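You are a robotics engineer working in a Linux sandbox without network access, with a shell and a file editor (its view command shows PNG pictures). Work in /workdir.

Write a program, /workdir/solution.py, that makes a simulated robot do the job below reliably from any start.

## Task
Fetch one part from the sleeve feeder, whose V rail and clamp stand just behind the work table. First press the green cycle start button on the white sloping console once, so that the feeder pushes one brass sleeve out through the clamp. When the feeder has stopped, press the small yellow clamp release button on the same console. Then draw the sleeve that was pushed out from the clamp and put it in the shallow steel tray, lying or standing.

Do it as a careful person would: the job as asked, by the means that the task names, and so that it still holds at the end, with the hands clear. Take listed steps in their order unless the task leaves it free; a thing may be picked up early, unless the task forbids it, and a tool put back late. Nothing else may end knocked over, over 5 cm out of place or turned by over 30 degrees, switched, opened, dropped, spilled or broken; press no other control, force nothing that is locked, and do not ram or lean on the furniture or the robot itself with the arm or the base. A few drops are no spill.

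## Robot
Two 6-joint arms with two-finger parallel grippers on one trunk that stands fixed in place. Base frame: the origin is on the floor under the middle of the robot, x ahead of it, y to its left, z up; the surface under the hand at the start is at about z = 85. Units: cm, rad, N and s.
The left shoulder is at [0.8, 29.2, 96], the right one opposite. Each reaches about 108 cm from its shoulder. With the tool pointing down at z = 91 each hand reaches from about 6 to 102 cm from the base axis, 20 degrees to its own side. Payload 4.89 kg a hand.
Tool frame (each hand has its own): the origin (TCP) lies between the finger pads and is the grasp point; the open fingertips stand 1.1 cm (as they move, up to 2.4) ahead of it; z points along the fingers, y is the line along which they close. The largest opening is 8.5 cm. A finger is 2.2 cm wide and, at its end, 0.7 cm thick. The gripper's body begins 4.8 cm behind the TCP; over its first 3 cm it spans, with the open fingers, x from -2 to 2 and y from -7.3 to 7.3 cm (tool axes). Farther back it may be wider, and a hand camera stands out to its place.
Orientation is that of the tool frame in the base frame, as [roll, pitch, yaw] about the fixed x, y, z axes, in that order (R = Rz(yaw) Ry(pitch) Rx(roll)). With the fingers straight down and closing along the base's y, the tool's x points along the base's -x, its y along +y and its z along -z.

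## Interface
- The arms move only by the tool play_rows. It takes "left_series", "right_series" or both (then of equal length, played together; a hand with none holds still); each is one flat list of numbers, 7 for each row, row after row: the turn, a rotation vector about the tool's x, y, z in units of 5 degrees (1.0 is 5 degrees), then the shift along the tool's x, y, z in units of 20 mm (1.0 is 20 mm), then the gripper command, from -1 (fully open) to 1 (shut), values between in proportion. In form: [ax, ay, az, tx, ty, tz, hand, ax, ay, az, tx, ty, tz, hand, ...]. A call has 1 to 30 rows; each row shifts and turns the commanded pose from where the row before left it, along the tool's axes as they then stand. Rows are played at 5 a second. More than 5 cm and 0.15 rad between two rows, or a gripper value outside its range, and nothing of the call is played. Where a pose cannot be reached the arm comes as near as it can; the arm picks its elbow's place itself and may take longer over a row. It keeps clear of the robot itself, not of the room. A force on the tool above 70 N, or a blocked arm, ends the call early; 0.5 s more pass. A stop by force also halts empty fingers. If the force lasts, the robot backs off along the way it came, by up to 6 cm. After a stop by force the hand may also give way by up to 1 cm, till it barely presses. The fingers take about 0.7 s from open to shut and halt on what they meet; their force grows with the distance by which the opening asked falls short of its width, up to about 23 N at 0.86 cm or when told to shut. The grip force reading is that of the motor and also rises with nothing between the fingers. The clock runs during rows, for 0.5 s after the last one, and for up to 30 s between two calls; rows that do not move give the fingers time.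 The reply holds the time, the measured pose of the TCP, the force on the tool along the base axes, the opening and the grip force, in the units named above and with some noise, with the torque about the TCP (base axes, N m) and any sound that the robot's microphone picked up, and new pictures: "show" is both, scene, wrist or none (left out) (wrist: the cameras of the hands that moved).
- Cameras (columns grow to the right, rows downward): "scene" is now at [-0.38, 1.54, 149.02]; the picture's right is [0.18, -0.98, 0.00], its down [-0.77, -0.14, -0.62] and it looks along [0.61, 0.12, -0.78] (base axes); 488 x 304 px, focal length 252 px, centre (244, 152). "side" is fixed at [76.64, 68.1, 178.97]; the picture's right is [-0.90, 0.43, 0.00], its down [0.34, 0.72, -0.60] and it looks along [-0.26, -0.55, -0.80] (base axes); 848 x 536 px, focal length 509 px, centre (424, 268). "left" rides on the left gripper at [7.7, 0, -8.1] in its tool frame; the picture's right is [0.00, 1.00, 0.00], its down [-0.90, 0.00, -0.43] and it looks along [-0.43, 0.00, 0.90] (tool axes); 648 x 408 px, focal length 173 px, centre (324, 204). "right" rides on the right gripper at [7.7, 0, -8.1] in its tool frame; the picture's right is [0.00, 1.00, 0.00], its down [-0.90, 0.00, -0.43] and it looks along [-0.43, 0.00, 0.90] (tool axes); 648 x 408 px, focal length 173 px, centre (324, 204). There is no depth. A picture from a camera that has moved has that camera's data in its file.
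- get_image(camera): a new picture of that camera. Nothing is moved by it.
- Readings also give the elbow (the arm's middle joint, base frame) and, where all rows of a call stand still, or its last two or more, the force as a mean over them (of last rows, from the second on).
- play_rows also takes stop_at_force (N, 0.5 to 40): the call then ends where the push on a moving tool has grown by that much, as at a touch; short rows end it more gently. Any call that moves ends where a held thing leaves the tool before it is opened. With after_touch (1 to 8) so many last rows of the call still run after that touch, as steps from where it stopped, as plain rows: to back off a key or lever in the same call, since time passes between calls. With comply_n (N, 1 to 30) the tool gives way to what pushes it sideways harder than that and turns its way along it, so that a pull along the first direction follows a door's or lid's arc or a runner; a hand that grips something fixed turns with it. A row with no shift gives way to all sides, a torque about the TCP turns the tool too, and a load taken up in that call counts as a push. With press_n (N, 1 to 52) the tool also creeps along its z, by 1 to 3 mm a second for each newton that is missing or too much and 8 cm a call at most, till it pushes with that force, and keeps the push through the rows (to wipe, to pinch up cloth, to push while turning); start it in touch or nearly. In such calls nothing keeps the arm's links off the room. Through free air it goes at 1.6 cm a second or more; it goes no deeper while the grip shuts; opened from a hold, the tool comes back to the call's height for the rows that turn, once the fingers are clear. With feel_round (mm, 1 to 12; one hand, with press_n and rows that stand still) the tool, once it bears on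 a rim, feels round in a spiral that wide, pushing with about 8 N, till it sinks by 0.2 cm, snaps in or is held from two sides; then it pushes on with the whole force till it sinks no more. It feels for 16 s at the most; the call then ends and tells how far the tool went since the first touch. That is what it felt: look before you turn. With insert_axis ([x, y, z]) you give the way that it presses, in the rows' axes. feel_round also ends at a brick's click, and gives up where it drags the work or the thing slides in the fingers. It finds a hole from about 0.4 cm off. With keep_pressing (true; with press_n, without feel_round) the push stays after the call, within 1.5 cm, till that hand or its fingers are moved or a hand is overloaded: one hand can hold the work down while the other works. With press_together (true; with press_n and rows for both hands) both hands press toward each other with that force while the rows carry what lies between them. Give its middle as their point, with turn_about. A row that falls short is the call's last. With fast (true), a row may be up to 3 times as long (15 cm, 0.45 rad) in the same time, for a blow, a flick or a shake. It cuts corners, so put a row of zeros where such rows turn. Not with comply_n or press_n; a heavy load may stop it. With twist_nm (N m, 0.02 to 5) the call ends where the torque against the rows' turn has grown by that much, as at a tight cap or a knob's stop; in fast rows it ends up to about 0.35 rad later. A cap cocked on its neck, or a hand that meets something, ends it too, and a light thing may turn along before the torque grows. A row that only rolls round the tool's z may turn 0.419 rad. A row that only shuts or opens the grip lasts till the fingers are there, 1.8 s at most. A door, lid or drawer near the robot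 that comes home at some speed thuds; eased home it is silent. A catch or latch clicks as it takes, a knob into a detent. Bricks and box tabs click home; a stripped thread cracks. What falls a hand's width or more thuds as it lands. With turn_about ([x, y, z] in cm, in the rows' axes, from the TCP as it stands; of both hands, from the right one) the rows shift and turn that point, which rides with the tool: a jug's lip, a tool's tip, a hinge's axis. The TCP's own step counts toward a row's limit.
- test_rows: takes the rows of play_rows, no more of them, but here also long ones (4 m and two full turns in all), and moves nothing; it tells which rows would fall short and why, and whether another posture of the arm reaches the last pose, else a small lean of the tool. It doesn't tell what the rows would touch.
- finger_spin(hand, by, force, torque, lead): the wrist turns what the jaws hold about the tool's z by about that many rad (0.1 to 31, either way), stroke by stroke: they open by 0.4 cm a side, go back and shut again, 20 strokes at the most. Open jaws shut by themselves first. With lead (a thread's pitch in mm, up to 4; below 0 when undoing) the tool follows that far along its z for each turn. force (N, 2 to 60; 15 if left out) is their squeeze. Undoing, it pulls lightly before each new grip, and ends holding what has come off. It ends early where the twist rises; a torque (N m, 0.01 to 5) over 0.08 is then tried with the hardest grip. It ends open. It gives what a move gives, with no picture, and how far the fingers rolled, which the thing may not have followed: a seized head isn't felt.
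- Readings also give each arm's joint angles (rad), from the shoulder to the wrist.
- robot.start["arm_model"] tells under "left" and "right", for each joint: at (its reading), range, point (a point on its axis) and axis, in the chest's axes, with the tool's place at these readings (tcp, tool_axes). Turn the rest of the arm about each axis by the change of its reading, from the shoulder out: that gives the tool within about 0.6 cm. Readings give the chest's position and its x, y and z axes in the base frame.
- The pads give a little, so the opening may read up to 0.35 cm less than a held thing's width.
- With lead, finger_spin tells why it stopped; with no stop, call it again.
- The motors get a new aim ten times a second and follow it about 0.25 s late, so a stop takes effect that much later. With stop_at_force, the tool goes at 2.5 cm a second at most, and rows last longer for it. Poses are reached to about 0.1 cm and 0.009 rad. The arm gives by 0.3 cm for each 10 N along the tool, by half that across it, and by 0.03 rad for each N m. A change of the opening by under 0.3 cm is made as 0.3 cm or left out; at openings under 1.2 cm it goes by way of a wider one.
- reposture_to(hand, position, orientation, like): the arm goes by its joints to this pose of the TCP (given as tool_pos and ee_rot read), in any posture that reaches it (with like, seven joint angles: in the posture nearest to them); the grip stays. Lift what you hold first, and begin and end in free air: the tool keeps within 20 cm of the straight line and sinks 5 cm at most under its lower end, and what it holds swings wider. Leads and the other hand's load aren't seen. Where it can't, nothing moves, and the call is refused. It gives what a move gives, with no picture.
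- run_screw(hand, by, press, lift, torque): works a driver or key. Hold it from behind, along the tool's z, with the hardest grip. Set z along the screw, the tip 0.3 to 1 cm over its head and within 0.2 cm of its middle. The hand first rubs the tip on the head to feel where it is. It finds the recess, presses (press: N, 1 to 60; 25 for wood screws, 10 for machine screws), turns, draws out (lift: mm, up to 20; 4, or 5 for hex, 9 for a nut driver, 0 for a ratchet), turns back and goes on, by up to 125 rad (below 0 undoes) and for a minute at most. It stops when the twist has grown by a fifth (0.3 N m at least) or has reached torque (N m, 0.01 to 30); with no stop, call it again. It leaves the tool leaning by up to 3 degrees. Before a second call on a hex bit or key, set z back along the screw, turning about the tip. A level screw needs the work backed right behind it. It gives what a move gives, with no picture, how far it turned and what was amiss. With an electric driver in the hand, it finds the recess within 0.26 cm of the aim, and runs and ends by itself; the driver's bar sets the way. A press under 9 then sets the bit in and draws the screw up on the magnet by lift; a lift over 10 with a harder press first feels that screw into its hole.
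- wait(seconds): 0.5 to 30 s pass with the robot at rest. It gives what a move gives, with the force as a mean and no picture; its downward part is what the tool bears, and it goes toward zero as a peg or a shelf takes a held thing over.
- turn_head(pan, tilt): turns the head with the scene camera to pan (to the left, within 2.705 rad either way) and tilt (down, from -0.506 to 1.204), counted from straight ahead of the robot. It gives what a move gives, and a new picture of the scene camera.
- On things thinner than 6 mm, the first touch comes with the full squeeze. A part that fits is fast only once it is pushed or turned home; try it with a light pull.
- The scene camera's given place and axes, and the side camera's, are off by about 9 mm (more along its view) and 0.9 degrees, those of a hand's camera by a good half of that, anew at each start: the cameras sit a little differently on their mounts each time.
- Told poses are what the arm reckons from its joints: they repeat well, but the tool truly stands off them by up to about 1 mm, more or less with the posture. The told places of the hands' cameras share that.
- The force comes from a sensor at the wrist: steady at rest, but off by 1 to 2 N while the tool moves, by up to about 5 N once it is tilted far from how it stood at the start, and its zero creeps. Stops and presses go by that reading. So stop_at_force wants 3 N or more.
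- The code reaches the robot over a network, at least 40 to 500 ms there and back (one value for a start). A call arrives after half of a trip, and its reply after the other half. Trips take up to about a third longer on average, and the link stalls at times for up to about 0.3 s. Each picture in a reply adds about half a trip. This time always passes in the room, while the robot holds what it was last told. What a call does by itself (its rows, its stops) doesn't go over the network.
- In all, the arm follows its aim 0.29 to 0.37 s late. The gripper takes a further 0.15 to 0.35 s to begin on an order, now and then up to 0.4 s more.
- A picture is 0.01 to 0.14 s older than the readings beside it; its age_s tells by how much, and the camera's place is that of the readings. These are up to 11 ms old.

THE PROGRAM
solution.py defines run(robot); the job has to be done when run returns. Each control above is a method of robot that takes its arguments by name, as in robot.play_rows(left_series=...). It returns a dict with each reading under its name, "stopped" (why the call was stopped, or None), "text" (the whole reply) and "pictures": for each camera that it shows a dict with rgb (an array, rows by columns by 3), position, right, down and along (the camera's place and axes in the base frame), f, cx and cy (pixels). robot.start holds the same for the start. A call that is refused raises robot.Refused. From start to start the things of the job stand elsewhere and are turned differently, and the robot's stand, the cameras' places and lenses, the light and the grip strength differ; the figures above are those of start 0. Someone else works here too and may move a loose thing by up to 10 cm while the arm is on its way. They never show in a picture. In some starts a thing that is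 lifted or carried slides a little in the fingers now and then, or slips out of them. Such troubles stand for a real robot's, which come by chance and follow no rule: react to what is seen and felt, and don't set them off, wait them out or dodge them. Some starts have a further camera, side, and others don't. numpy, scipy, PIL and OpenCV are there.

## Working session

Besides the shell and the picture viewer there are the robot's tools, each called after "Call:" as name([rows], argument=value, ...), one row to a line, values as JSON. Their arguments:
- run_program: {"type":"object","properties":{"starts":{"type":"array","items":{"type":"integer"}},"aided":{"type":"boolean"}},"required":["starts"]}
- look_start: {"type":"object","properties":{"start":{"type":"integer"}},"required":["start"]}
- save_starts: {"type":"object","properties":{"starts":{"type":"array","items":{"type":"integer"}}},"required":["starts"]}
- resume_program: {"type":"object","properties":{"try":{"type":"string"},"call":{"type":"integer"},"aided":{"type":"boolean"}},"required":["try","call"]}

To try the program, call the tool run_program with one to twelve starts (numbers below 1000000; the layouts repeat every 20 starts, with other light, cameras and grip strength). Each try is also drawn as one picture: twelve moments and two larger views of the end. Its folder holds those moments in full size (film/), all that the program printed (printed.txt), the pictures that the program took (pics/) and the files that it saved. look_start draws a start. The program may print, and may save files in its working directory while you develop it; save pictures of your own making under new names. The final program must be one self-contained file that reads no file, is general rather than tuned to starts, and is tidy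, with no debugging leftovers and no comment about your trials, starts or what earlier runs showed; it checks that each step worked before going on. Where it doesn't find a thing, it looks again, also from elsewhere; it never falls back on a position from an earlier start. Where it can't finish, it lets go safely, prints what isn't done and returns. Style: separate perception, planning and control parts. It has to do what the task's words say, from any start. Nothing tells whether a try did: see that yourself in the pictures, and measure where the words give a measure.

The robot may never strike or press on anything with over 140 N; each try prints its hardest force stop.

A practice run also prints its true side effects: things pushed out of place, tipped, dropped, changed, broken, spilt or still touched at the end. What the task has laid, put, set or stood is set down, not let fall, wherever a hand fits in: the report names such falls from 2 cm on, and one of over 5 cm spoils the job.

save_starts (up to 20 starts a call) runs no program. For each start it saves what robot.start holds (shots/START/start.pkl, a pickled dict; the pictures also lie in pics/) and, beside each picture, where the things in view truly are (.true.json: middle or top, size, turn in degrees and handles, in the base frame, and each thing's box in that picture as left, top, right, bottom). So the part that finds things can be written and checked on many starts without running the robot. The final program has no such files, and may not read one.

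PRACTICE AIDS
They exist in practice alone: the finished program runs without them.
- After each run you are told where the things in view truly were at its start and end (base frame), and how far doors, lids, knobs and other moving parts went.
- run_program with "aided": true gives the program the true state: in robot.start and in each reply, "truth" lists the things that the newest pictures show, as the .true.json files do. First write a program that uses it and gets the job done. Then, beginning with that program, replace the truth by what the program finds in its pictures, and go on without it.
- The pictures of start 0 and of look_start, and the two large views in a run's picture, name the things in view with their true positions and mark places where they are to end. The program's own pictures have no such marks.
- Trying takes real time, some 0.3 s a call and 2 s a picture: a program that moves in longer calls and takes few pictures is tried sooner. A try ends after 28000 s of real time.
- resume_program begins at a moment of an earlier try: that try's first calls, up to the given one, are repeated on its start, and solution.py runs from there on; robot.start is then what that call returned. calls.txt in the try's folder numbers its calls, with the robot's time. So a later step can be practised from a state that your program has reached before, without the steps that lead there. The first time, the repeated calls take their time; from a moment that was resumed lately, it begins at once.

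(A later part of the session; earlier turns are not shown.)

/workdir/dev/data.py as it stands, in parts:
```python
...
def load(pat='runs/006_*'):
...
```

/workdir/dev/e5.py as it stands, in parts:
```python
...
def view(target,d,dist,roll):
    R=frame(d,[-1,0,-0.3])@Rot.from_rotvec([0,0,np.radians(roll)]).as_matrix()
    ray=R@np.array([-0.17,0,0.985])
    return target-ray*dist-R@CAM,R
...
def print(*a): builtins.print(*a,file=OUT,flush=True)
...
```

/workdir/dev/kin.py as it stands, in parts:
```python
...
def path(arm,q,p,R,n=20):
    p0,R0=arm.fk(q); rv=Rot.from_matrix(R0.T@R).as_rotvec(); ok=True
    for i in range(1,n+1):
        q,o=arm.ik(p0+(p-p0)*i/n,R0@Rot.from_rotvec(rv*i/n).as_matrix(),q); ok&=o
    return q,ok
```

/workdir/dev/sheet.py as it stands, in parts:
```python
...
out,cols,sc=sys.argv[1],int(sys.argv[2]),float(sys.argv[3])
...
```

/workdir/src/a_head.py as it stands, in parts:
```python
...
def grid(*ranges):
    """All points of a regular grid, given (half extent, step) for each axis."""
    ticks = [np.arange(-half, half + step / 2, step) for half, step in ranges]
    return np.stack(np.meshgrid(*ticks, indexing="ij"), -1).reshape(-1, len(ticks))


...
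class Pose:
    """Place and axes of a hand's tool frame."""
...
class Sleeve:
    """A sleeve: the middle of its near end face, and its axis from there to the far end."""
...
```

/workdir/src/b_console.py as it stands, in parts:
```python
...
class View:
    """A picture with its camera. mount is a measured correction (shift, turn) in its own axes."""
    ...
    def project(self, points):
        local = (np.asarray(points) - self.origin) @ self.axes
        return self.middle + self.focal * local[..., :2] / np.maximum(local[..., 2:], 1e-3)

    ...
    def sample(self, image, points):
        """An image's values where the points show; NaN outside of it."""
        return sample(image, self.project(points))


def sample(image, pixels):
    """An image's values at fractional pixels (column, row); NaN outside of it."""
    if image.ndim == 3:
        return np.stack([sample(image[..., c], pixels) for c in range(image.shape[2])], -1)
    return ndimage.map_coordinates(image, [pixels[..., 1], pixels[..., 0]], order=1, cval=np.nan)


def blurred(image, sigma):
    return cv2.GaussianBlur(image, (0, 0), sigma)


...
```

```bash
cd /workdir && cat dev/base.py dev/e5.py dev/data.py dev/v.py dev/sheet.py dev/t1.py
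```

```text
import numpy as np, pickle, time
from scipy.spatial.transform import Rotation as Rot
np.set_printoptions(precision=2,suppress=True,linewidth=160)
def frame(z,x):
    z=np.array(z,float); z/=np.linalg.norm(z); x=np.array(x,float); x-=z*(x@z); x/=np.linalg.norm(x)
    return np.c_[x,np.cross(z,x),z]
class Bot:
    def __init__(s,robot):
        s.r=robot; s.last=robot.start; s.grip={'left':-1.0,'right':-1.0}; s.n=0; s.log=[]
    def pose(s,h):
        return np.array(s.last[h+'_tool_pos']),Rot.from_euler('xyz',s.last[h+'_ee_rot']).as_matrix()
    def rows(s,h,p,R,step=4.0,turn=0.13,grip=None):
        p0,R0=s.pose(h); p=np.array(p,float)
        if R is None: R=R0
        rv=Rot.from_matrix(R0.T@R).as_rotvec()
        n=max(1,int(np.ceil(max(np.linalg.norm(p-p0)/step,np.linalg.norm(rv)/turn))))
        if grip is not None: s.grip[h]=grip
        out=[]
        for i in range(n):
            Ri=R0@Rot.from_rotvec(rv*i/n).as_matrix()
            out.append(list(rv/n/np.radians(5))+list(Ri.T@(p-p0)/n/2)+[s.grip[h]])
        return out
    def play(s,h,rows,**kw):
        for i in range(0,len(rows),30):
            s.last=s.r.play_rows(**{h+'_series':[float(v) for r in rows[i:i+30] for v in r]},**kw)
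            if s.last['stopped']: print('STOP',s.last['stopped']); break
        return s.last
    def move(s,h,p,R=None,step=4.0,turn=0.13,grip=None,**kw):
        r=s.play(h,s.rows(h,p,R,step,turn,grip),**kw)
        pp,RR=s.pose(h)
        print('t=%.1f'%r['clock'],h,'->',np.array(p),'err',pp-p,'rot',0 if R is None else round(np.linalg.norm(Rot.from_matrix(RR.T@R).as_rotvec()),3),'F',r[h+'_contact_force'],'w',r[h+'_width'])
        return r
    def shot(s,cam,tag=''):
        r=s.r.get_image(camera=cam)
        s.log.append((tag,cam,{k:v for k,v in r.items()}))
        return r
    def dump(s): pickle.dump(s.log,open('log.pkl','wb'))
def thing(r,name):
    return [t for t in r.get('truth',[]) if t['name']==name]
def tilted(deg,x):
    t=np.radians(deg); return frame([np.sin(t),0,-np.cos(t)],x)
def heard(r): return [l for l in r['text'].split('\n') if 'heard' in l.lower()]
def sl(r): return [(t['centre'],t['yaw'],t['tilt']) for t in r['truth'] if t['name']=='brass sleeve'][:1]
def st(robot,b,tag,cam='left'):
    r=b.last
    q=b.shot(cam,tag); q['state']=r
    b.log[-1][2]['state']={k:v for k,v in r.items() if k not in('pictures',)}
    print('   ',tag,r['left_tool_pos'],'F',r['left_contact_force'],'T',r['left_torque'],'w',r['left_width'],r['left_grasp_force'],sl(q),[t['top'] for t in thing(q,'blank tray')],heard(r))
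    return q
CAM=np.array([7.7,0,-8.1])
def view(target,d,dist,roll):
    R=frame(d,[-1,0,-0.3])@Rot.from_rotvec([0,0,np.radians(roll)]).as_matrix()
    ray=R@np.array([-0.17,0,0.985])
    return target-ray*dist-R@CAM,R
def press(b,h,g,ax,force):
    R=frame(ax,[-1,0,0])
    b.move(h,g-ax*5,R,grip=1.0)
    rows=b.rows(h,g-ax*0.8,R,step=0.3)+[[0,0,0,0,0,-0.75,1.0]]*3
    r=b.play(h,rows,stop_at_force=force,after_touch=3); print(r['clock'],heard(r),r[h+'_tool_pos'])
import builtins
OUT=open('out.txt','w')
def print(*a): builtins.print(*a,file=OUT,flush=True)
def run(robot):
    b=Bot(robot)
    g=np.array(thing(robot.start,'cycle start button')[0]['handles'][0])
    y=np.array(thing(robot.start,'clamp release button')[0]['handles'][0])
    tray=np.array(thing(robot.start,'blank tray')[0]['top'])
    b.log.append(('start','all',robot.start))
    ax=np.array([.54,0,-.84]); ax/=np.linalg.norm(ax)
    S=g+[11.3,35.1,8.5]; C=g+[0,-11,0]
    D=frame([0,0,-1],[-1,0,0])
    b.move('right',[42,-42,130],D)
    b.move('left',[60,12,126],frame([.75,-.2,-.63],[-1,0,0])); st(robot,b,'first')
    for i,(d,dist,roll) in enumerate([([.62,-.1,-.74],27,-80),([.72,-.1,-.68],21,-20),([.5,-.3,-.8],21,25),([.62,-.25,-.74],27,85)]):
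        b.move('left',*view(C,d,dist,roll)); st(robot,b,'survey%d'%i)
    W=view(g+[4,-3,2.5],[.6,-.1,-.8],19,0)
    b.move('left',*W); st(robot,b,'disp0')
    press(b,'left',g,ax,13)
    b.move('left',*W,grip=-1.0); st(robot,b,'disp1')
    b.last=robot.wait(seconds=6); st(robot,b,'disp2')
    F=S+[0,-10.25,0]
    R=tilted(60,[0,-1,0])
    T=F+[0,1.1,0]+R[:,2]*0.5
    b.move('left',T-R[:,2]*20+[0,-8,2],R); st(robot,b,'ring0')
    b.move('left',T-R[:,2]*10+[0,-6,0],R); st(robot,b,'ring1')
    b.move('left',T-R[:,2]*7,R); st(robot,b,'ring2')
    b.move('right',y-ax*15,frame(ax,[-1,0,0]),grip=1.0)
    press(b,'right',y,ax,13)
    b.move('right',y-ax*15,frame(ax,[-1,0,0]))
    st(robot,b,'ring3')
    b.move('right',[42,-42,130],D,grip=-1.0)
    b.move('left',T,R,step=1,stop_at_force=6); st(robot,b,'at')
    b.grip['left']=1.0
    b.play('left',[[0]*6+[1.0]]*2)
    b.move('left',T+[0,-6,0.0],R,step=0.5,stop_at_force=15); st(robot,b,'d6')
    b.move('left',T+[-15,-6,2],R,step=2); st(robot,b,'back')
    q=st(robot,b,'scene','scene'); q=st(robot,b,'right','right')
    b.move('left',T+[-35,-6,2],tilted(45,[0,-1,0]),step=3); st(robot,b,'mid')
    R0=tilted(0,[0,-1,0])
    b.move('left',tray+[0,6,18],R0,step=3); q=st(robot,b,'hover')
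    for t in thing(q,'blank tray'): tray=np.array(t['top'])
    b.move('left',tray+[0,-2,9],R0,step=3); q=st(robot,b,'low')
    for t in thing(q,'blank tray'): tray=np.array(t['top'])
    b.move('left',tray+[0,-2,2.6],R0,step=0.4,stop_at_force=10); st(robot,b,'touch')
    b.grip['left']=-1.0
    b.play('left',[[0]*6+[-1.0]]*2)
    b.move('left',tray+[0,-2,12],R0,step=3)
    b.move('left',tray+[0,7,20],R0,step=3); st(robot,b,'up')
    b.dump()
import pickle,glob,numpy as np
def load(pat='runs/006_*'):
    out={}
    for d in sorted(glob.glob(pat)):
        L=pickle.load(open(d+'/log.pkl','rb')); e={}
        for tag,c,r in L:
            if tag=='start': e['start']=r
            else: e[tag]=r['pictures'][c]; e[tag]['truth']=r['truth']; e[tag]['state']=r.get('state')
        T={t['name']:t for t in e['start']['truth'][::-1]}
        e['g']=np.round((np.array(T['cycle start button']['centre'])-[2.5,3.2,95.8])/5)*5+[2.5,3.2,95.8]
        e['tray']=T['blank tray']
        out[d.split('start')[-1]]=e
    return out
import pickle,numpy as np,cv2
def proj(p,X):
    d=np.asarray(X,float)-p['position']; z=d@p['along']
    return np.stack([p['cx']+p['f']*(d@p['right'])/z,p['cy']+p['f']*(d@p['down'])/z],-1)
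def crop(p,c,h=50,sc=8):
    u,v=proj(p,c); u0,v0=int(u-h),int(v-h)
    im=cv2.copyMakeBorder(p['rgb'][:,:,::-1],200,200,200,200,0)[v0+200:v0+200+2*h,u0+200:u0+200+2*h]
    im=cv2.resize(im,None,fx=sc,fy=sc,interpolation=cv2.INTER_CUBIC)
    return im,(lambda X:((proj(p,X)-[u0,v0])*sc))
def circ(c,r,n=60):
    a=np.linspace(0,2*np.pi,n); return np.array(c)+r*np.c_[np.cos(a),0*a,np.sin(a)]
import sys,cv2,numpy as np
out,cols,sc=sys.argv[1],int(sys.argv[2]),float(sys.argv[3])
ims=[]
for f in sys.argv[4:]:
    im=cv2.imread(f); im=cv2.resize(im,None,fx=sc,fy=sc,interpolation=cv2.INTER_CUBIC if sc>1 else cv2.INTER_AREA)
    cv2.putText(im,'/'.join(f.split('/')[-3:]).replace('pics/','').replace('.png',''),(5,18),0,0.55,(0,255,255),2); ims.append(im)
H=max(i.shape[0] for i in ims);W=max(i.shape[1] for i in ims)
ims=[cv2.copyMakeBorder(i,0,H-i.shape[0],0,W-i.shape[1],0) for i in ims]
while len(ims)%cols: ims.append(ims[0]*0)
cv2.imwrite(out,np.vstack([np.hstack(ims[i:i+cols]) for i in range(0,len(ims),cols)]))
import sys,time; sys.path.insert(0,'dev')
from data import *
exec(open('src/a_head.py').read()+open('src/b_console.py').read())
np.set_printoptions(precision=2,suppress=True,linewidth=170)
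D=load(); out={}
for k,e in D.items():
    S=[];t=time.time(); st=[]
    for cam in ('scene','left','right','side'):
        if cam in e['start']['pictures']:
            f=find_buttons(View(e['start']['pictures'][cam])); st.append('-' if f is None else '%.1f'%np.linalg.norm(f[1].origin-e['g']))
    for tag in ('first','survey0','survey1','survey2','survey3','disp0'):
        f=find_buttons(View(e[tag]))
        if f is None: print(k,tag,'none'); continue
        S.append((e[tag],f[0])); c=f[1]
        if tag=='first': e0=c.origin-e['g'],np.degrees(c.yaw)
    c,m,res=fit_console(S,c); out[k]=(c.origin,c.yaw,m)
    print(k,st,'first',e0[0],'%.1f'%e0[1],'fit',c.origin-e['g'],'%.2f'%np.degrees(c.yaw),m[:3],np.degrees(m[3:]),'%.2f'%res,'%.1fs'%(time.time()-t))
pickle.dump(out,open('dev/cal.pkl','wb'))
```

```bash
cd /workdir && ls runs/006_start20 runs/006_start20/pics && python dev/sheet.py dev/s.png 3 1 $(ls runs/006_start20/pics/*left.png | sed -n 2,16p) && python -c "
import cv2; print(cv2.imread('dev/s.png').shape)"
```

```text
runs/006_start20:
calls.txt
film
film.png
log.pkl
out.txt
pics
printed.txt
solution.py

runs/006_start20/pics:
000_left.json
000_left.png
000_right.json
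000_right.png
000_scene.json
000_scene.png
000_side.json
000_side.png
003_left.json
003_left.png
006_left.json
006_left.png
009_left.json
009_left.png
011_left.json
011_left.png
014_left.json
014_left.png
016_left.json
016_left.png
022_left.json
022_left.png
025_left.json
025_left.png
027_left.json
027_left.png
030_left.json
030_left.png
032_left.json
032_left.png
039_left.json
039_left.png
043_left.json
043_left.png
047_left.json
047_left.png
050_left.json
050_left.png
051_scene.json
051_scene.png
052_right.json
052_right.png
054_left.json
054_left.png
057_left.json
057_left.png
059_left.json
059_left.png
062_left.json
062_left.png
067_left.json
067_left.png
(2040, 1944, 3)
```

View /workdir/dev/s.png

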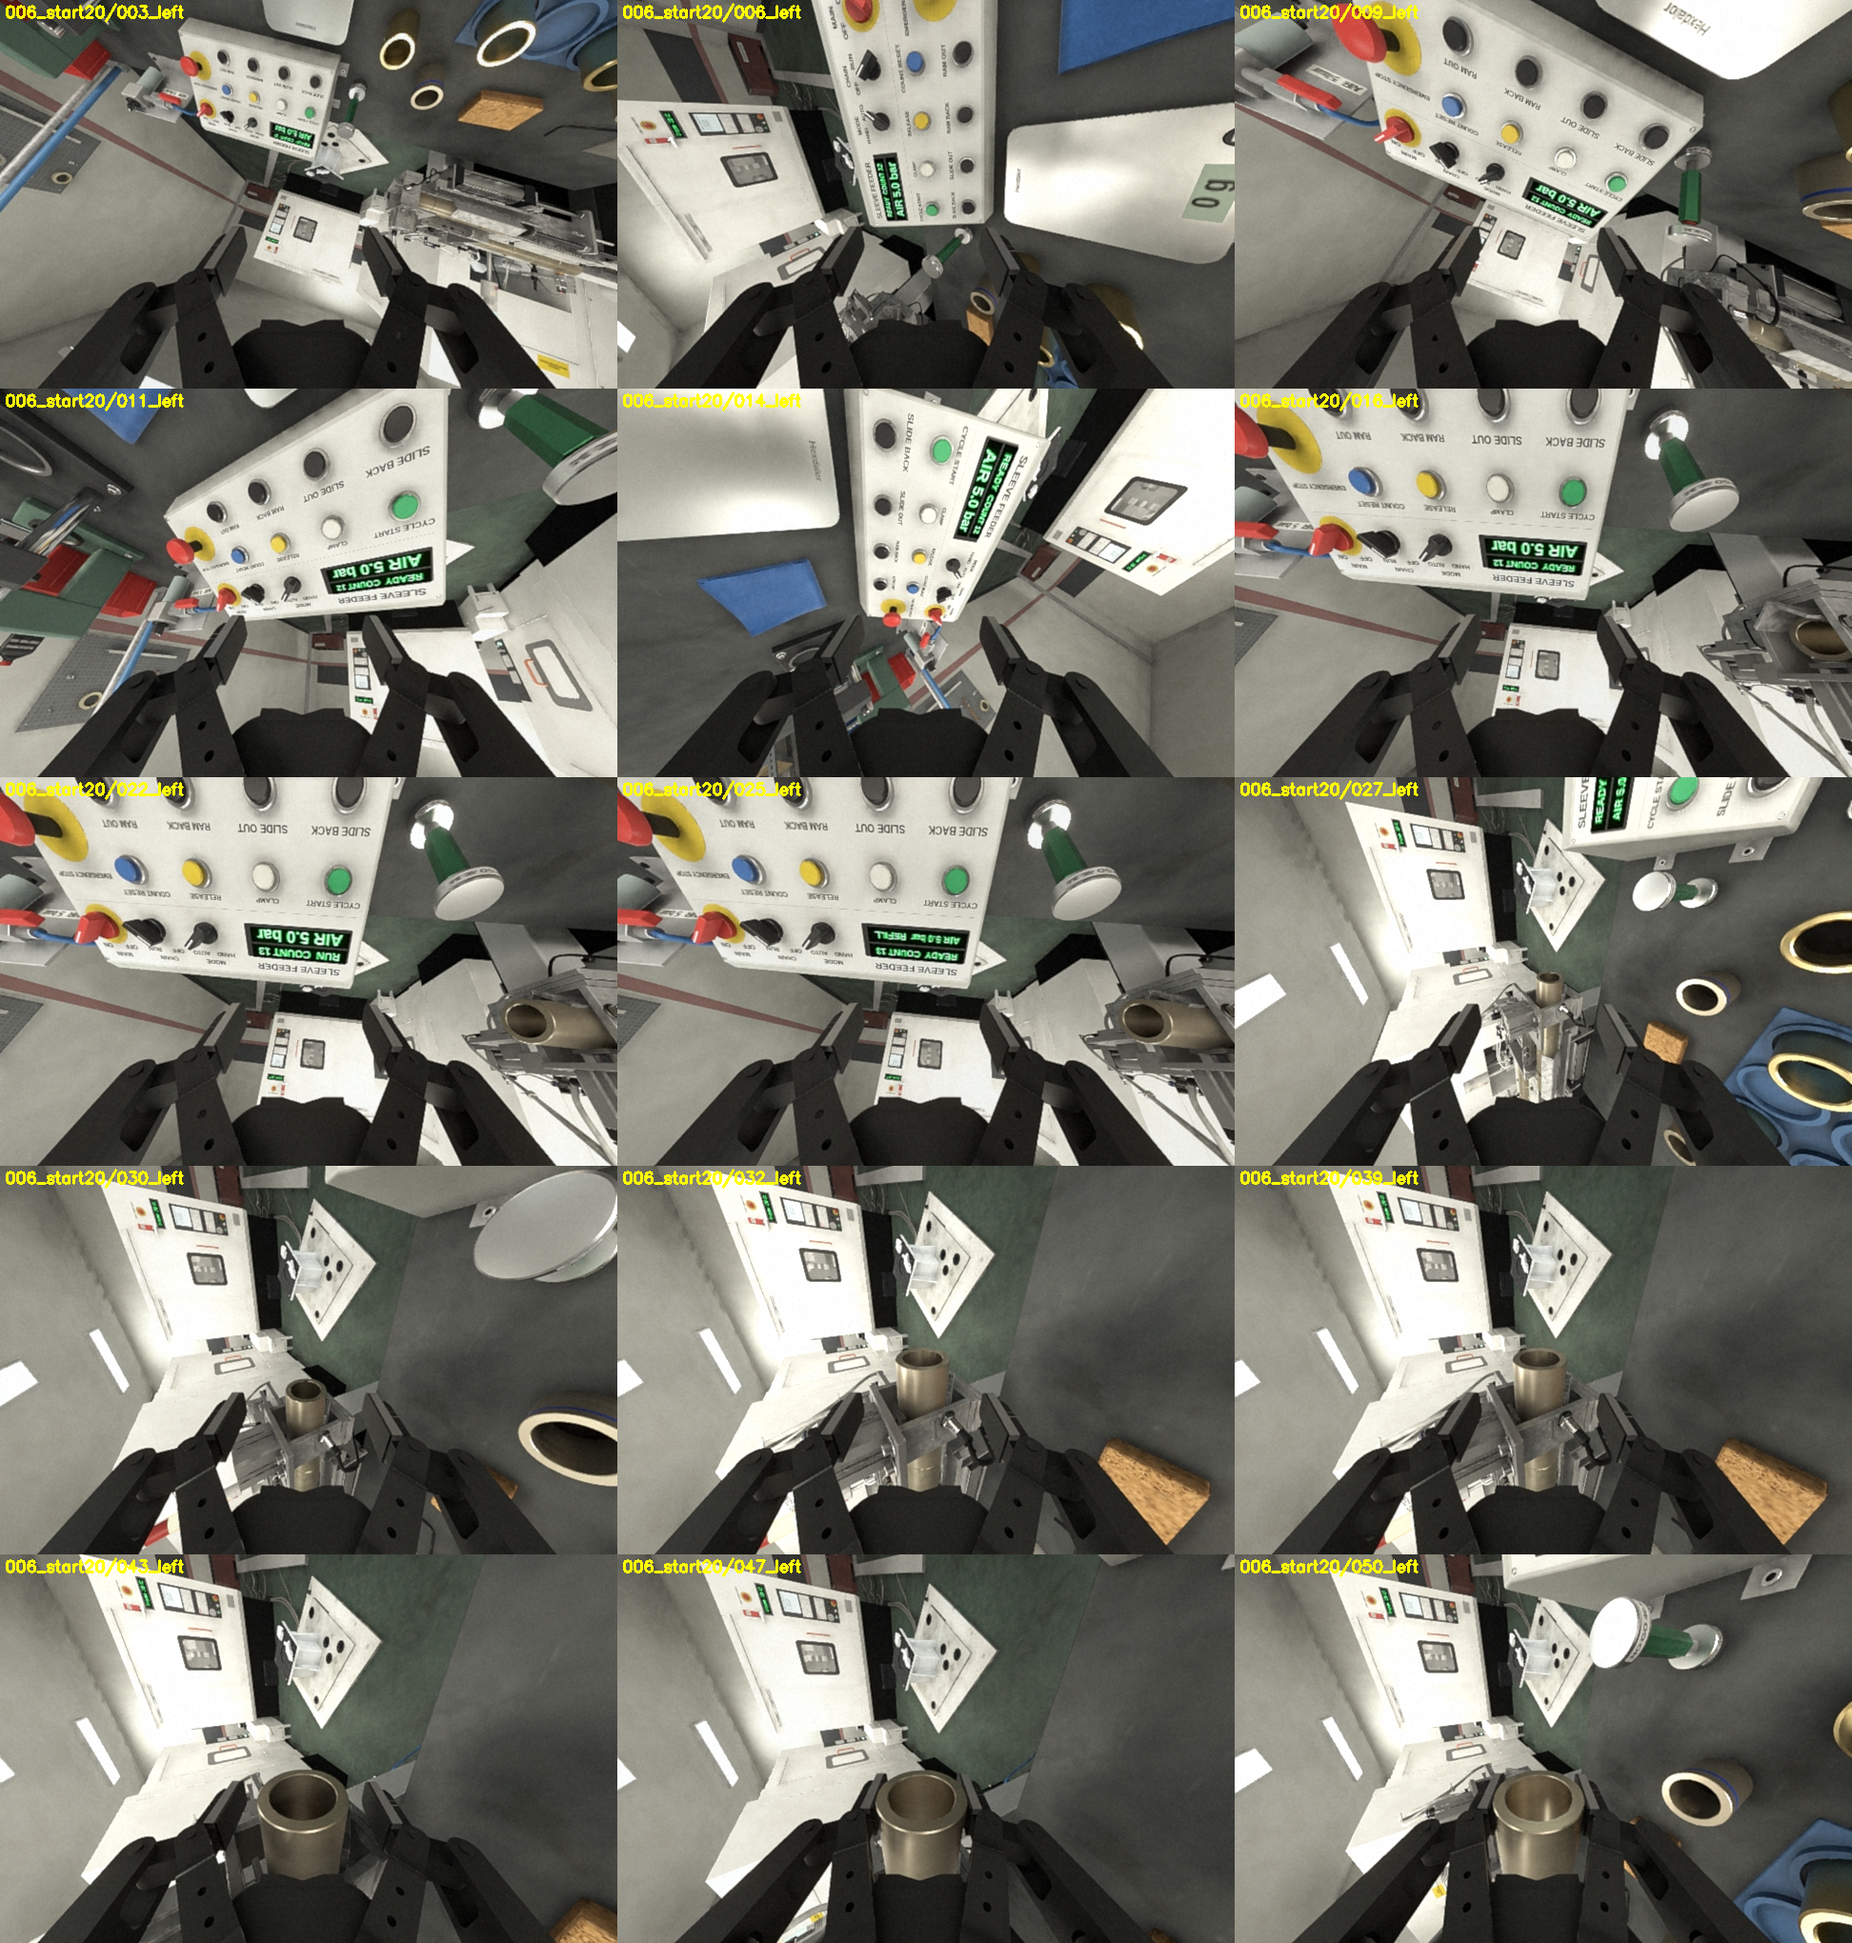

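```bash
cd /workdir && cat > dev/t2.py <<'EOF'
import sys,time; sys.path.insert(0,'dev')
from data import *
exec(open('src/a_head.py').read()+open('src/b_console.py').read())
D=load(); cal=pickle.load(open('dev/cal.pkl','rb'))
def brass(rgb):
    rgb=blurred(rgb,0.8)
    lit=rgb[:230][(rgb[:230].max(-1)<0.92)&(rgb[:230].min(-1)>0.15)]
    cast=np.median(lit/lit.mean(-1,keepdims=True),0)
    r,g,b=np.moveaxis(rgb/cast,-1,0)
    return np.minimum(r-b,2.5*(g-b)+0.0,)/(r+g+b+0.15)-np.maximum(g-r,0)/(r+g+b+0.15)*2
rows=[]
for k,e in list(D.items()):
    row=[]
    for tag in('disp2','ring0','ring1','ring2'):
        v=View(e[tag],cal[k][2]); c=v.project(e['g']+[11,26,9]); h={'disp2':70,'ring0':30,'ring1':40,'ring2':50}[tag]
        B=brass(v.rgb)
        for im in (v.rgb[...,::-1],np.repeat(np.clip(B*4+0.2,0,1)[...,None],3,-1)):
            p=cv2.getRectSubPix((im*255).astype(np.uint8),(2*h,2*h),tuple(c)); row.append(cv2.resize(p,(160,160),interpolation=cv2.INTER_CUBIC))
    rows.append(np.hstack(row))
cv2.imwrite('dev/s.png',np.vstack(rows))
EOF
python dev/t2.py
```

```text
(no output)
```

View /workdir/dev/s.png

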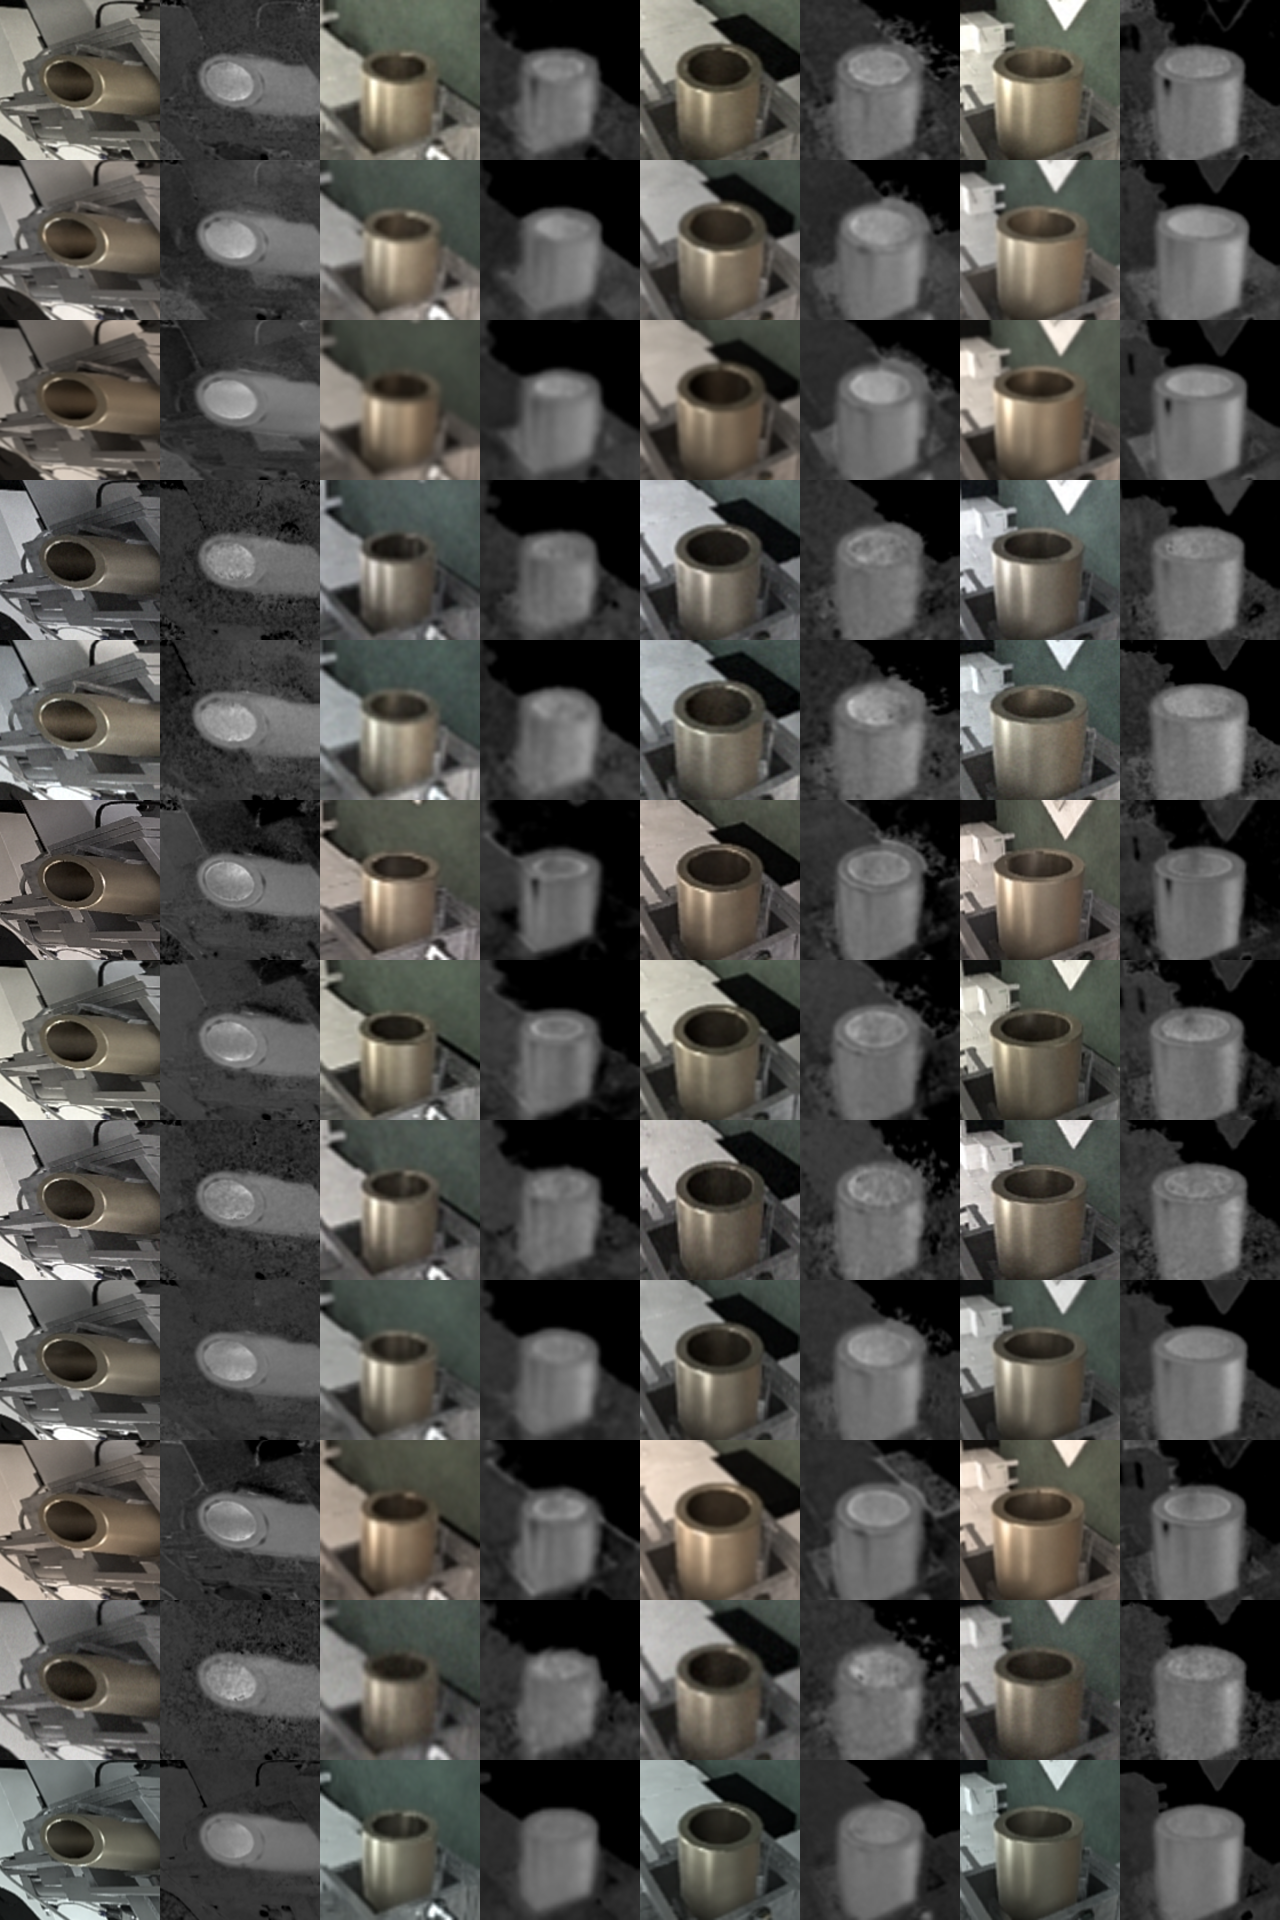

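```bash
cd /workdir && cat > src/c_sleeve.py <<'EOF'


# ---- The sleeve ----------------------------------------------------------------------

def brass(rgb):
    """Map of how brass-coloured a picture is, from 0 to 1, whatever its colour cast."""
    rgb = blurred(rgb, 0.8)
    lit = rgb[(rgb.max(-1) < 0.92) & (rgb.min(-1) > 0.18)]
    cast = np.median(lit / lit.mean(-1, keepdims=True), 0) if len(lit) else 1.0
    red, green, blue = np.moveaxis(rgb / cast, -1, 0)
    tint = np.minimum(red - blue, 2.5 * (green - blue)) - 2 * np.maximum(green - red, 0)
    return np.clip(tint / (red + green + blue + 0.15) / 0.08, 0, 1)


class SleeveView:
    """Rates how well sleeves at given places match one view."""

    def __init__(self, view):
        self.view = view
        self.brass = brass(view.rgb)
        self.brightness = np.log(blurred(view.rgb, 0.6).mean(-1) + 0.04)

    def rate(self, mouths, axes, length, band):
        """Contrast along the outline of a sleeve's first `length` cm and round its bore.

        band is how far inside and outside of an edge the picture is sampled.
        """
        mouths, axes = (part[:, None] for part in np.broadcast_arrays(mouths, axes))
        sight = self.view.origin - mouths
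        along = np.sum(sight * axes, -1, keepdims=True)
        toward = sight - along * axes
        aside = np.maximum(np.linalg.norm(toward, axis=-1, keepdims=True), 1e-3)
        toward, across = toward / aside, np.cross(axes, toward / aside)
        grazing = np.arccos(np.minimum(SLEEVE_RADIUS / aside, 1.0))

        def spokes(angles):
            return np.cos(angles) * toward + np.sin(angles) * across

        def end_arc(face_seen):
            steps = np.linspace(-1, 1, 9)[:, None]
            return spokes(np.where(face_seen, np.pi + steps * (np.pi - grazing), steps * grazing))

        def outline(grow):
            radius, run = SLEEVE_RADIUS + grow, np.linspace(0.2, 0.9, 4)[:, None] * length * axes
            parts = [end_arc(along < 0) * radius - grow * axes,
                     spokes(grazing) * radius + run, spokes(-grazing) * radius + run]
            if length >= SLEEVE_LENGTH:
                parts.append(end_arc(along > length) * radius + (length + grow) * axes)
            return self.view.sample(self.brass, mouths + np.concatenate(parts, 1))

        circle = spokes(np.linspace(0, 2 * np.pi, 16, endpoint=False)[:, None])
        rim, bore = (self.view.sample(self.brightness, mouths + circle * (BORE_RADIUS + step))
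                     for step in (min(band, 0.3), -band))
        inside = self.view.sample(self.brass, mouths + axes * length / 2 * np.linspace(0, 1, 3)[:, None])
        edge = np.nan_to_num(outline(-band) - outline(band)).mean(1)
        hole = np.nan_to_num(np.tanh((rim - bore) / 0.4)).mean(1) * (along[:, 0, 0] < -0.15 * aside[:, 0, 0])
        return (edge + 0.5 * hole) * np.nan_to_num(inside).mean(1)


def search(rate, centre, stages):
    """Coarse-to-fine grid search. Each stage is (band, ranges); returns (best values, rating)."""
    for band, ranges in stages:
        trials = centre + grid(*ranges)
        ratings = np.concatenate([rate(part, band) for part in np.array_split(trials, len(trials) // 5000 + 1)])
        centre = trials[np.argmax(ratings)]
    return centre, float(ratings.max())


def find_offered_sleeve(views, guess, reach):
    """The sleeve that stands out of the clamp, within reach cm of the guess; or None."""
    sights = [SleeveView(view) for view in views]

    def rate(mouths, band):
        return np.mean([sight.rate(mouths, guess.axis, 3.0, band) for sight in sights], 0)

    mouth, rating = search(rate, guess.mouth, [(0.8, [(reach, 0.6)] * 3), (0.4, [(1.2, 0.2)] * 3),
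                                               (0.25, [(0.3, 0.05)] * 3)])
    return Sleeve(mouth, guess.axis), rating


def find_held_sleeve(view, hand, guess):
    """The sleeve between the fingers, in the tool's axes. It can only slide and swing in their plane."""
    sight = SleeveView(view)

    def in_tool(values):
        x, z, swing = np.moveaxis(values, -1, 0)
        axis = np.stack([-np.cos(swing), 0 * x, np.sin(swing)], -1)
        return np.stack([x, 0 * x, z], -1), axis

    def rate(values, band):
        mouths, axes = in_tool(values)
        return sight.rate(hand.position + mouths @ hand.axes.T, axes @ hand.axes.T, 4.0, band)

    values, rating = search(rate, np.array([0.5, 0.0, 0.6]), [(0.4, [(2.5, 0.25), (2.5, 0.25), (1.1, 0.1)]),
                                                              (0.2, [(0.4, 0.08), (0.4, 0.08), (0.24, 0.03)])])
    return Sleeve(*in_tool(values)), rating
EOF
cat > dev/t3.py <<'EOF'
import sys,time; sys.path.insert(0,'dev')
from data import *
exec(''.join(open(f).read() for f in sorted(glob.glob('src/[a-c]_*.py'))))
np.set_printoptions(precision=2,suppress=True,linewidth=190)
D=load(); cal=pickle.load(open('dev/cal.pkl','rb'))
def pose(p): s=p['state']; return Pose(np.array(s['left_tool_pos']),Rotation.from_euler('xyz',s['left_ee_rot']).as_matrix())
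for k,e in D.items():
    m=cal[k][2]; F=e['g']+[11,24.85,9]; G=Sleeve(F+[1.3,-2.2,.9],np.array([0,1.,0])); out=[]
    for tags,reach in((['disp2','ring0'],9),(['disp2','ring0','ring1'],4),(['disp2','ring1','ring2'],4),(['ring1','ring2'],4),(['disp0'],4),(['disp1'],4)):
        t=time.time(); s,r=find_offered_sleeve([View(e[t],m) for t in tags],G,reach); out.append('%s %.2f %.1fs'%(s.mouth-F,r,time.time()-t))
    print(k,' | '.join(out))
for k,e in D.items():
    m=cal[k][2]; out=[]
    for tag in('d6','back','mid','hover','touch'):
        h=pose(e[tag]); s,r=find_held_sleeve(View(e[tag],m),h,None)
        T=[t for t in e[tag]['truth'] if t['name']=='brass sleeve']
        tc=min([(np.array(t['centre'])-h.position)@h.axes for t in T],key=np.linalg.norm) if T else None
        out.append('%s%s a=%.0f r=%.2f'%(s.centre[::2],tc[::2] if T else '',np.degrees(np.arcsin(s.axis[2])),r))
    print(k,' | '.join(out))
EOF
python dev/t3.py; python dev/sheet.py dev/s.png 4 0.75 runs/006_start2[0135]/pics/*_scene.png runs/006_start2[0135]/pics/0[45]*_right.png runs/006_start2[0135]/pics/000_right.png
```

```text
20 [0.05 0.1  0.2 ] 0.92 0.9s | [0.  0.  0.1] 0.93 0.4s | [0.  0.  0.1] 0.99 0.3s | [0.  0.  0.1] 1.00 0.2s | [-2.55  3.1   1.  ] 0.48 0.1s | [-0.25 -0.45  0.3 ] 1.03 0.1s
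21 [ 0.   0.2 -0.1] 0.88 0.5s | [-0.1   0.05 -0.05] 0.90 0.3s | [-0.15  0.   -0.05] 0.99 0.2s | [-0.15  0.   -0.05] 1.02 0.2s | [-1.5   2.3   1.45] 0.38 0.1s | [-0.4  -0.35  0.1 ] 0.90 0.1s
23 [ 0.    0.1  -0.05] 0.83 0.5s | [ 0.    0.1  -0.05] 0.85 0.2s | [0.  0.1 0. ] 0.94 0.2s | [ 0.2  0.2 -0.1] 0.97 0.2s | [-1.15  2.8   1.35] 0.37 0.1s | [-0.6  -0.65  0.2 ] 0.91 0.1s
25 [-0.   0.1  0.2] 0.87 0.5s | [0.  0.1 0.2] 0.88 0.2s | [0.   0.1  0.15] 0.99 0.3s | [ 0.35  0.3  -0.05] 1.00 0.2s | [-1.35  2.5   1.7 ] 0.35 0.1s | [-0.05 -0.2   0.25] 1.07 0.1s
26 [0.2 0.2 0. ] 0.87 0.6s | [0.15 0.15 0.  ] 0.92 0.2s | [ 0.2   0.2  -0.05] 1.04 0.3s | [ 0.2   0.2  -0.05] 1.07 0.2s | [-2.3   1.1   1.75] 0.33 0.1s | [-0.25 -0.35  0.2 ] 1.03 0.1s
27 [-0.05 -0.    0.25] 0.81 0.5s | [-0.05  0.    0.2 ] 0.80 0.2s | [0.2  0.15 0.  ] 0.81 0.2s | [ 0.2  0.2 -0.1] 0.76 0.2s | [-2.65  2.9   1.05] 0.44 0.1s | [0.35 0.1  0.15] 1.07 0.1s
28 [-0.1   0.05  0.25] 0.80 0.5s | [0.2  0.15 0.2 ] 0.81 0.3s | [0.4 0.4 0.1] 0.87 0.3s | [0.6 0.5 0. ] 0.89 0.2s | [-1.    3.1   1.45] 0.39 0.1s | [-0.6  -0.65  0.4 ] 0.88 0.1s
29 [-0.    0.05  0.05] 0.88 0.8s | [ 0.3  0.2 -0.1] 0.90 0.4s | [0.15 0.15 0.  ] 1.00 0.4s | [-0.2  0.   0.2] 0.94 0.2s | [-2.5   3.1   0.85] 0.48 0.1s | [ 0.   -0.1   0.05] 1.07 0.1s
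31 [0.15 0.25 0.05] 0.90 0.8s | [0.1  0.15 0.05] 0.95 0.4s | [0.15 0.2  0.  ] 1.04 0.4s | [ 0.2   0.25 -0.05] 1.06 0.3s | [-1.7   1.9   1.65] 0.34 0.1s | [-0.5 -0.6  0.3] 1.03 0.1s
32 [-0.15  0.05  0.25] 0.75 0.7s | [0.   0.1  0.15] 0.78 0.3s | [0.   0.25 0.15] 0.82 0.3s | [ 0.3   0.35 -0.05] 0.87 0.2s | [-1.35  2.7   1.45] 0.37 0.1s | [-0.15 -0.25  0.3 ] 0.85 0.1s
34 [-0.2 -0.   0.2] 0.88 0.7s | [-0.05  0.15  0.1 ] 0.92 0.4s | [-0.1  0.1  0.2] 1.00 0.5s | [0.1  0.25 0.  ] 0.99 0.3s | [-1.85  1.45  1.55] 0.35 0.2s | [-0.2  -0.25  0.25] 1.05 0.1s
38 [ 0.2   0.2  -0.05] 0.90 1.0s | [ 0.15  0.15 -0.05] 0.92 0.3s | [0.1 0.1 0. ] 0.97 0.3s | [ 0.3  0.2 -0.1] 0.92 0.2s | [-2.75  2.9   0.85] 0.42 0.1s | [-0.05 -0.1   0.05] 1.09 0.1s
20 [-2.42 -0.41][-2.21 -0.5 ] a=6 r=0.85 | [-2.26 -0.78][-2.21 -0.6 ] a=-1 r=0.92 | [-1.92 -1.2 ][-2.22 -0.53] a=-2 r=0.80 | [-2.23  0.1 ][-2.2  -0.02] a=21 r=0.70 | [-2.12 -0.14][-2.17 -0.23] a=18 r=0.73
21 [-2.34 -0.41][-2.21 -0.49] a=6 r=0.93 | [-1.08  2.05][-2.09  0.12] a=62 r=0.77 | [-1.31  2.22][-2.09  0.  ] a=59 r=0.78 | [-2.27  0.44][-2.14  0.17] a=19 r=0.70 | [-2.15  0.18][-2.07  0.  ] a=16 r=0.64
23 [-2.35 -0.34][-2.22 -0.5 ] a=4 r=0.87 | [-2.28 -0.32][-2.23 -0.46] a=0 r=0.87 | [-1.57  2.42][-2.13 -0.07] a=57 r=0.65 | [-0.82  0.8 ][-2.19 -0.05] a=59 r=0.53 | [-2.16 -0.05][-2.19 -0.05] a=15 r=0.60
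25 [-2.53 -0.48][-2.27 -0.48] a=-1 r=1.03 | [-2.44 -0.76][-2.33 -0.51] a=-2 r=0.98 | [-2.   -1.15][-2.23 -0.46] a=-5 r=0.80 | [-2.62 -0.33][-2.32 -0.44] a=-16 r=0.40 | [-2.11 -0.86][-2.3  -0.42] a=-12 r=0.63
26 [-2.34 -0.65][-2.22 -0.55] a=-5 r=0.96 | [-2.18 -0.89][-2.23 -0.56] a=-4 r=1.04 | [-2.11 -0.91][-2.21 -0.61] a=-3 r=0.93 | [-2.45  0.52][-2.12  0.3 ] a=18 r=0.70 | [-2.26  1.83][-1.68  1.64] a=84 r=0.90
27 [-2.28 -0.74][-2.19 -0.53] a=-3 r=0.72 | [-2.18 -0.87][-2.19 -0.54] a=-3 r=0.79 | [-2.18 -0.95][-2.18 -0.46] a=-5 r=0.64 | [-1.43  0.8 ][-2.2  -0.57] a=52 r=0.60 | [-2.17 -0.66][-2.23 -0.46] a=6 r=0.82
28 [-2.51 -0.62][-2.29 -0.5 ] a=-3 r=0.81 | [-2.34 -0.81][-2.23 -0.63] a=-4 r=0.94 | [-0.88  1.27][-2.26 -0.5 ] a=59 r=0.87 | [-2.44 -0.67][-2.37 -0.45] a=4 r=0.77 | [-2.4  -0.37][-2.36 -0.44] a=9 r=0.78
29 [-2.27 -0.61][-2.25 -0.52] a=-3 r=0.87 | [-2.25 -0.66][-2.31 -0.48] a=-4 r=0.89 | [-2.03 -0.81][-2.2  -0.51] a=-1 r=0.73 | [-1.15  1.59][-1.75  1.93] a=90 r=0.79 | [-2.07 -0.11][-3.96  1.51] a=54 r=0.16
31 [-2.37  0.27][-2.24  0.1 ] a=18 r=0.98 | [-2.51  0.55][-2.22  0.11] a=19 r=0.69 | [-0.73  0.95][-2.18  0.12] a=59 r=0.66 | [-2.55  0.34][-2.27  0.13] a=17 r=0.72 | [-2.16 -0.1 ][-2.17 -0.16] a=15 r=0.77
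32 [-2.28 -0.74][-2.21 -0.46] a=0 r=0.69 | [-2.19 -0.85][-2.24 -0.46] a=-2 r=0.82 | [-2.11 -0.98][-2.27 -0.54] a=-1 r=0.77 | [-2.3  -0.52][-2.29 -0.56] a=10 r=0.70 | [-2.18 -0.6 ][-2.16 -0.5 ] a=7 r=0.71
34 [-2.52 -0.49][-2.22 -0.47] a=-1 r=0.81 | [-2.42 -0.64][-2.28 -0.51] a=-2 r=0.87 | [-2.27 -0.82][-2.25 -0.52] a=-1 r=0.72 | [-2.4  -0.46][-2.18 -0.48] a=8 r=0.79 | [-2.33 -0.48][-2.21 -0.5 ] a=7 r=0.84
38 [-2.44 -0.22][-2.15 -0.5 ] a=1 r=0.90 | [-2.35 -0.46][-2.15 -0.57] a=-2 r=0.93 | [-2.19 -0.75][-2.16 -0.64] a=-2 r=0.78 | [-2.43 -0.32][-2.11 -0.56] a=6 r=0.86 | [-2.34 -0.41][-2.21 -0.57] a=6 r=0.91
```

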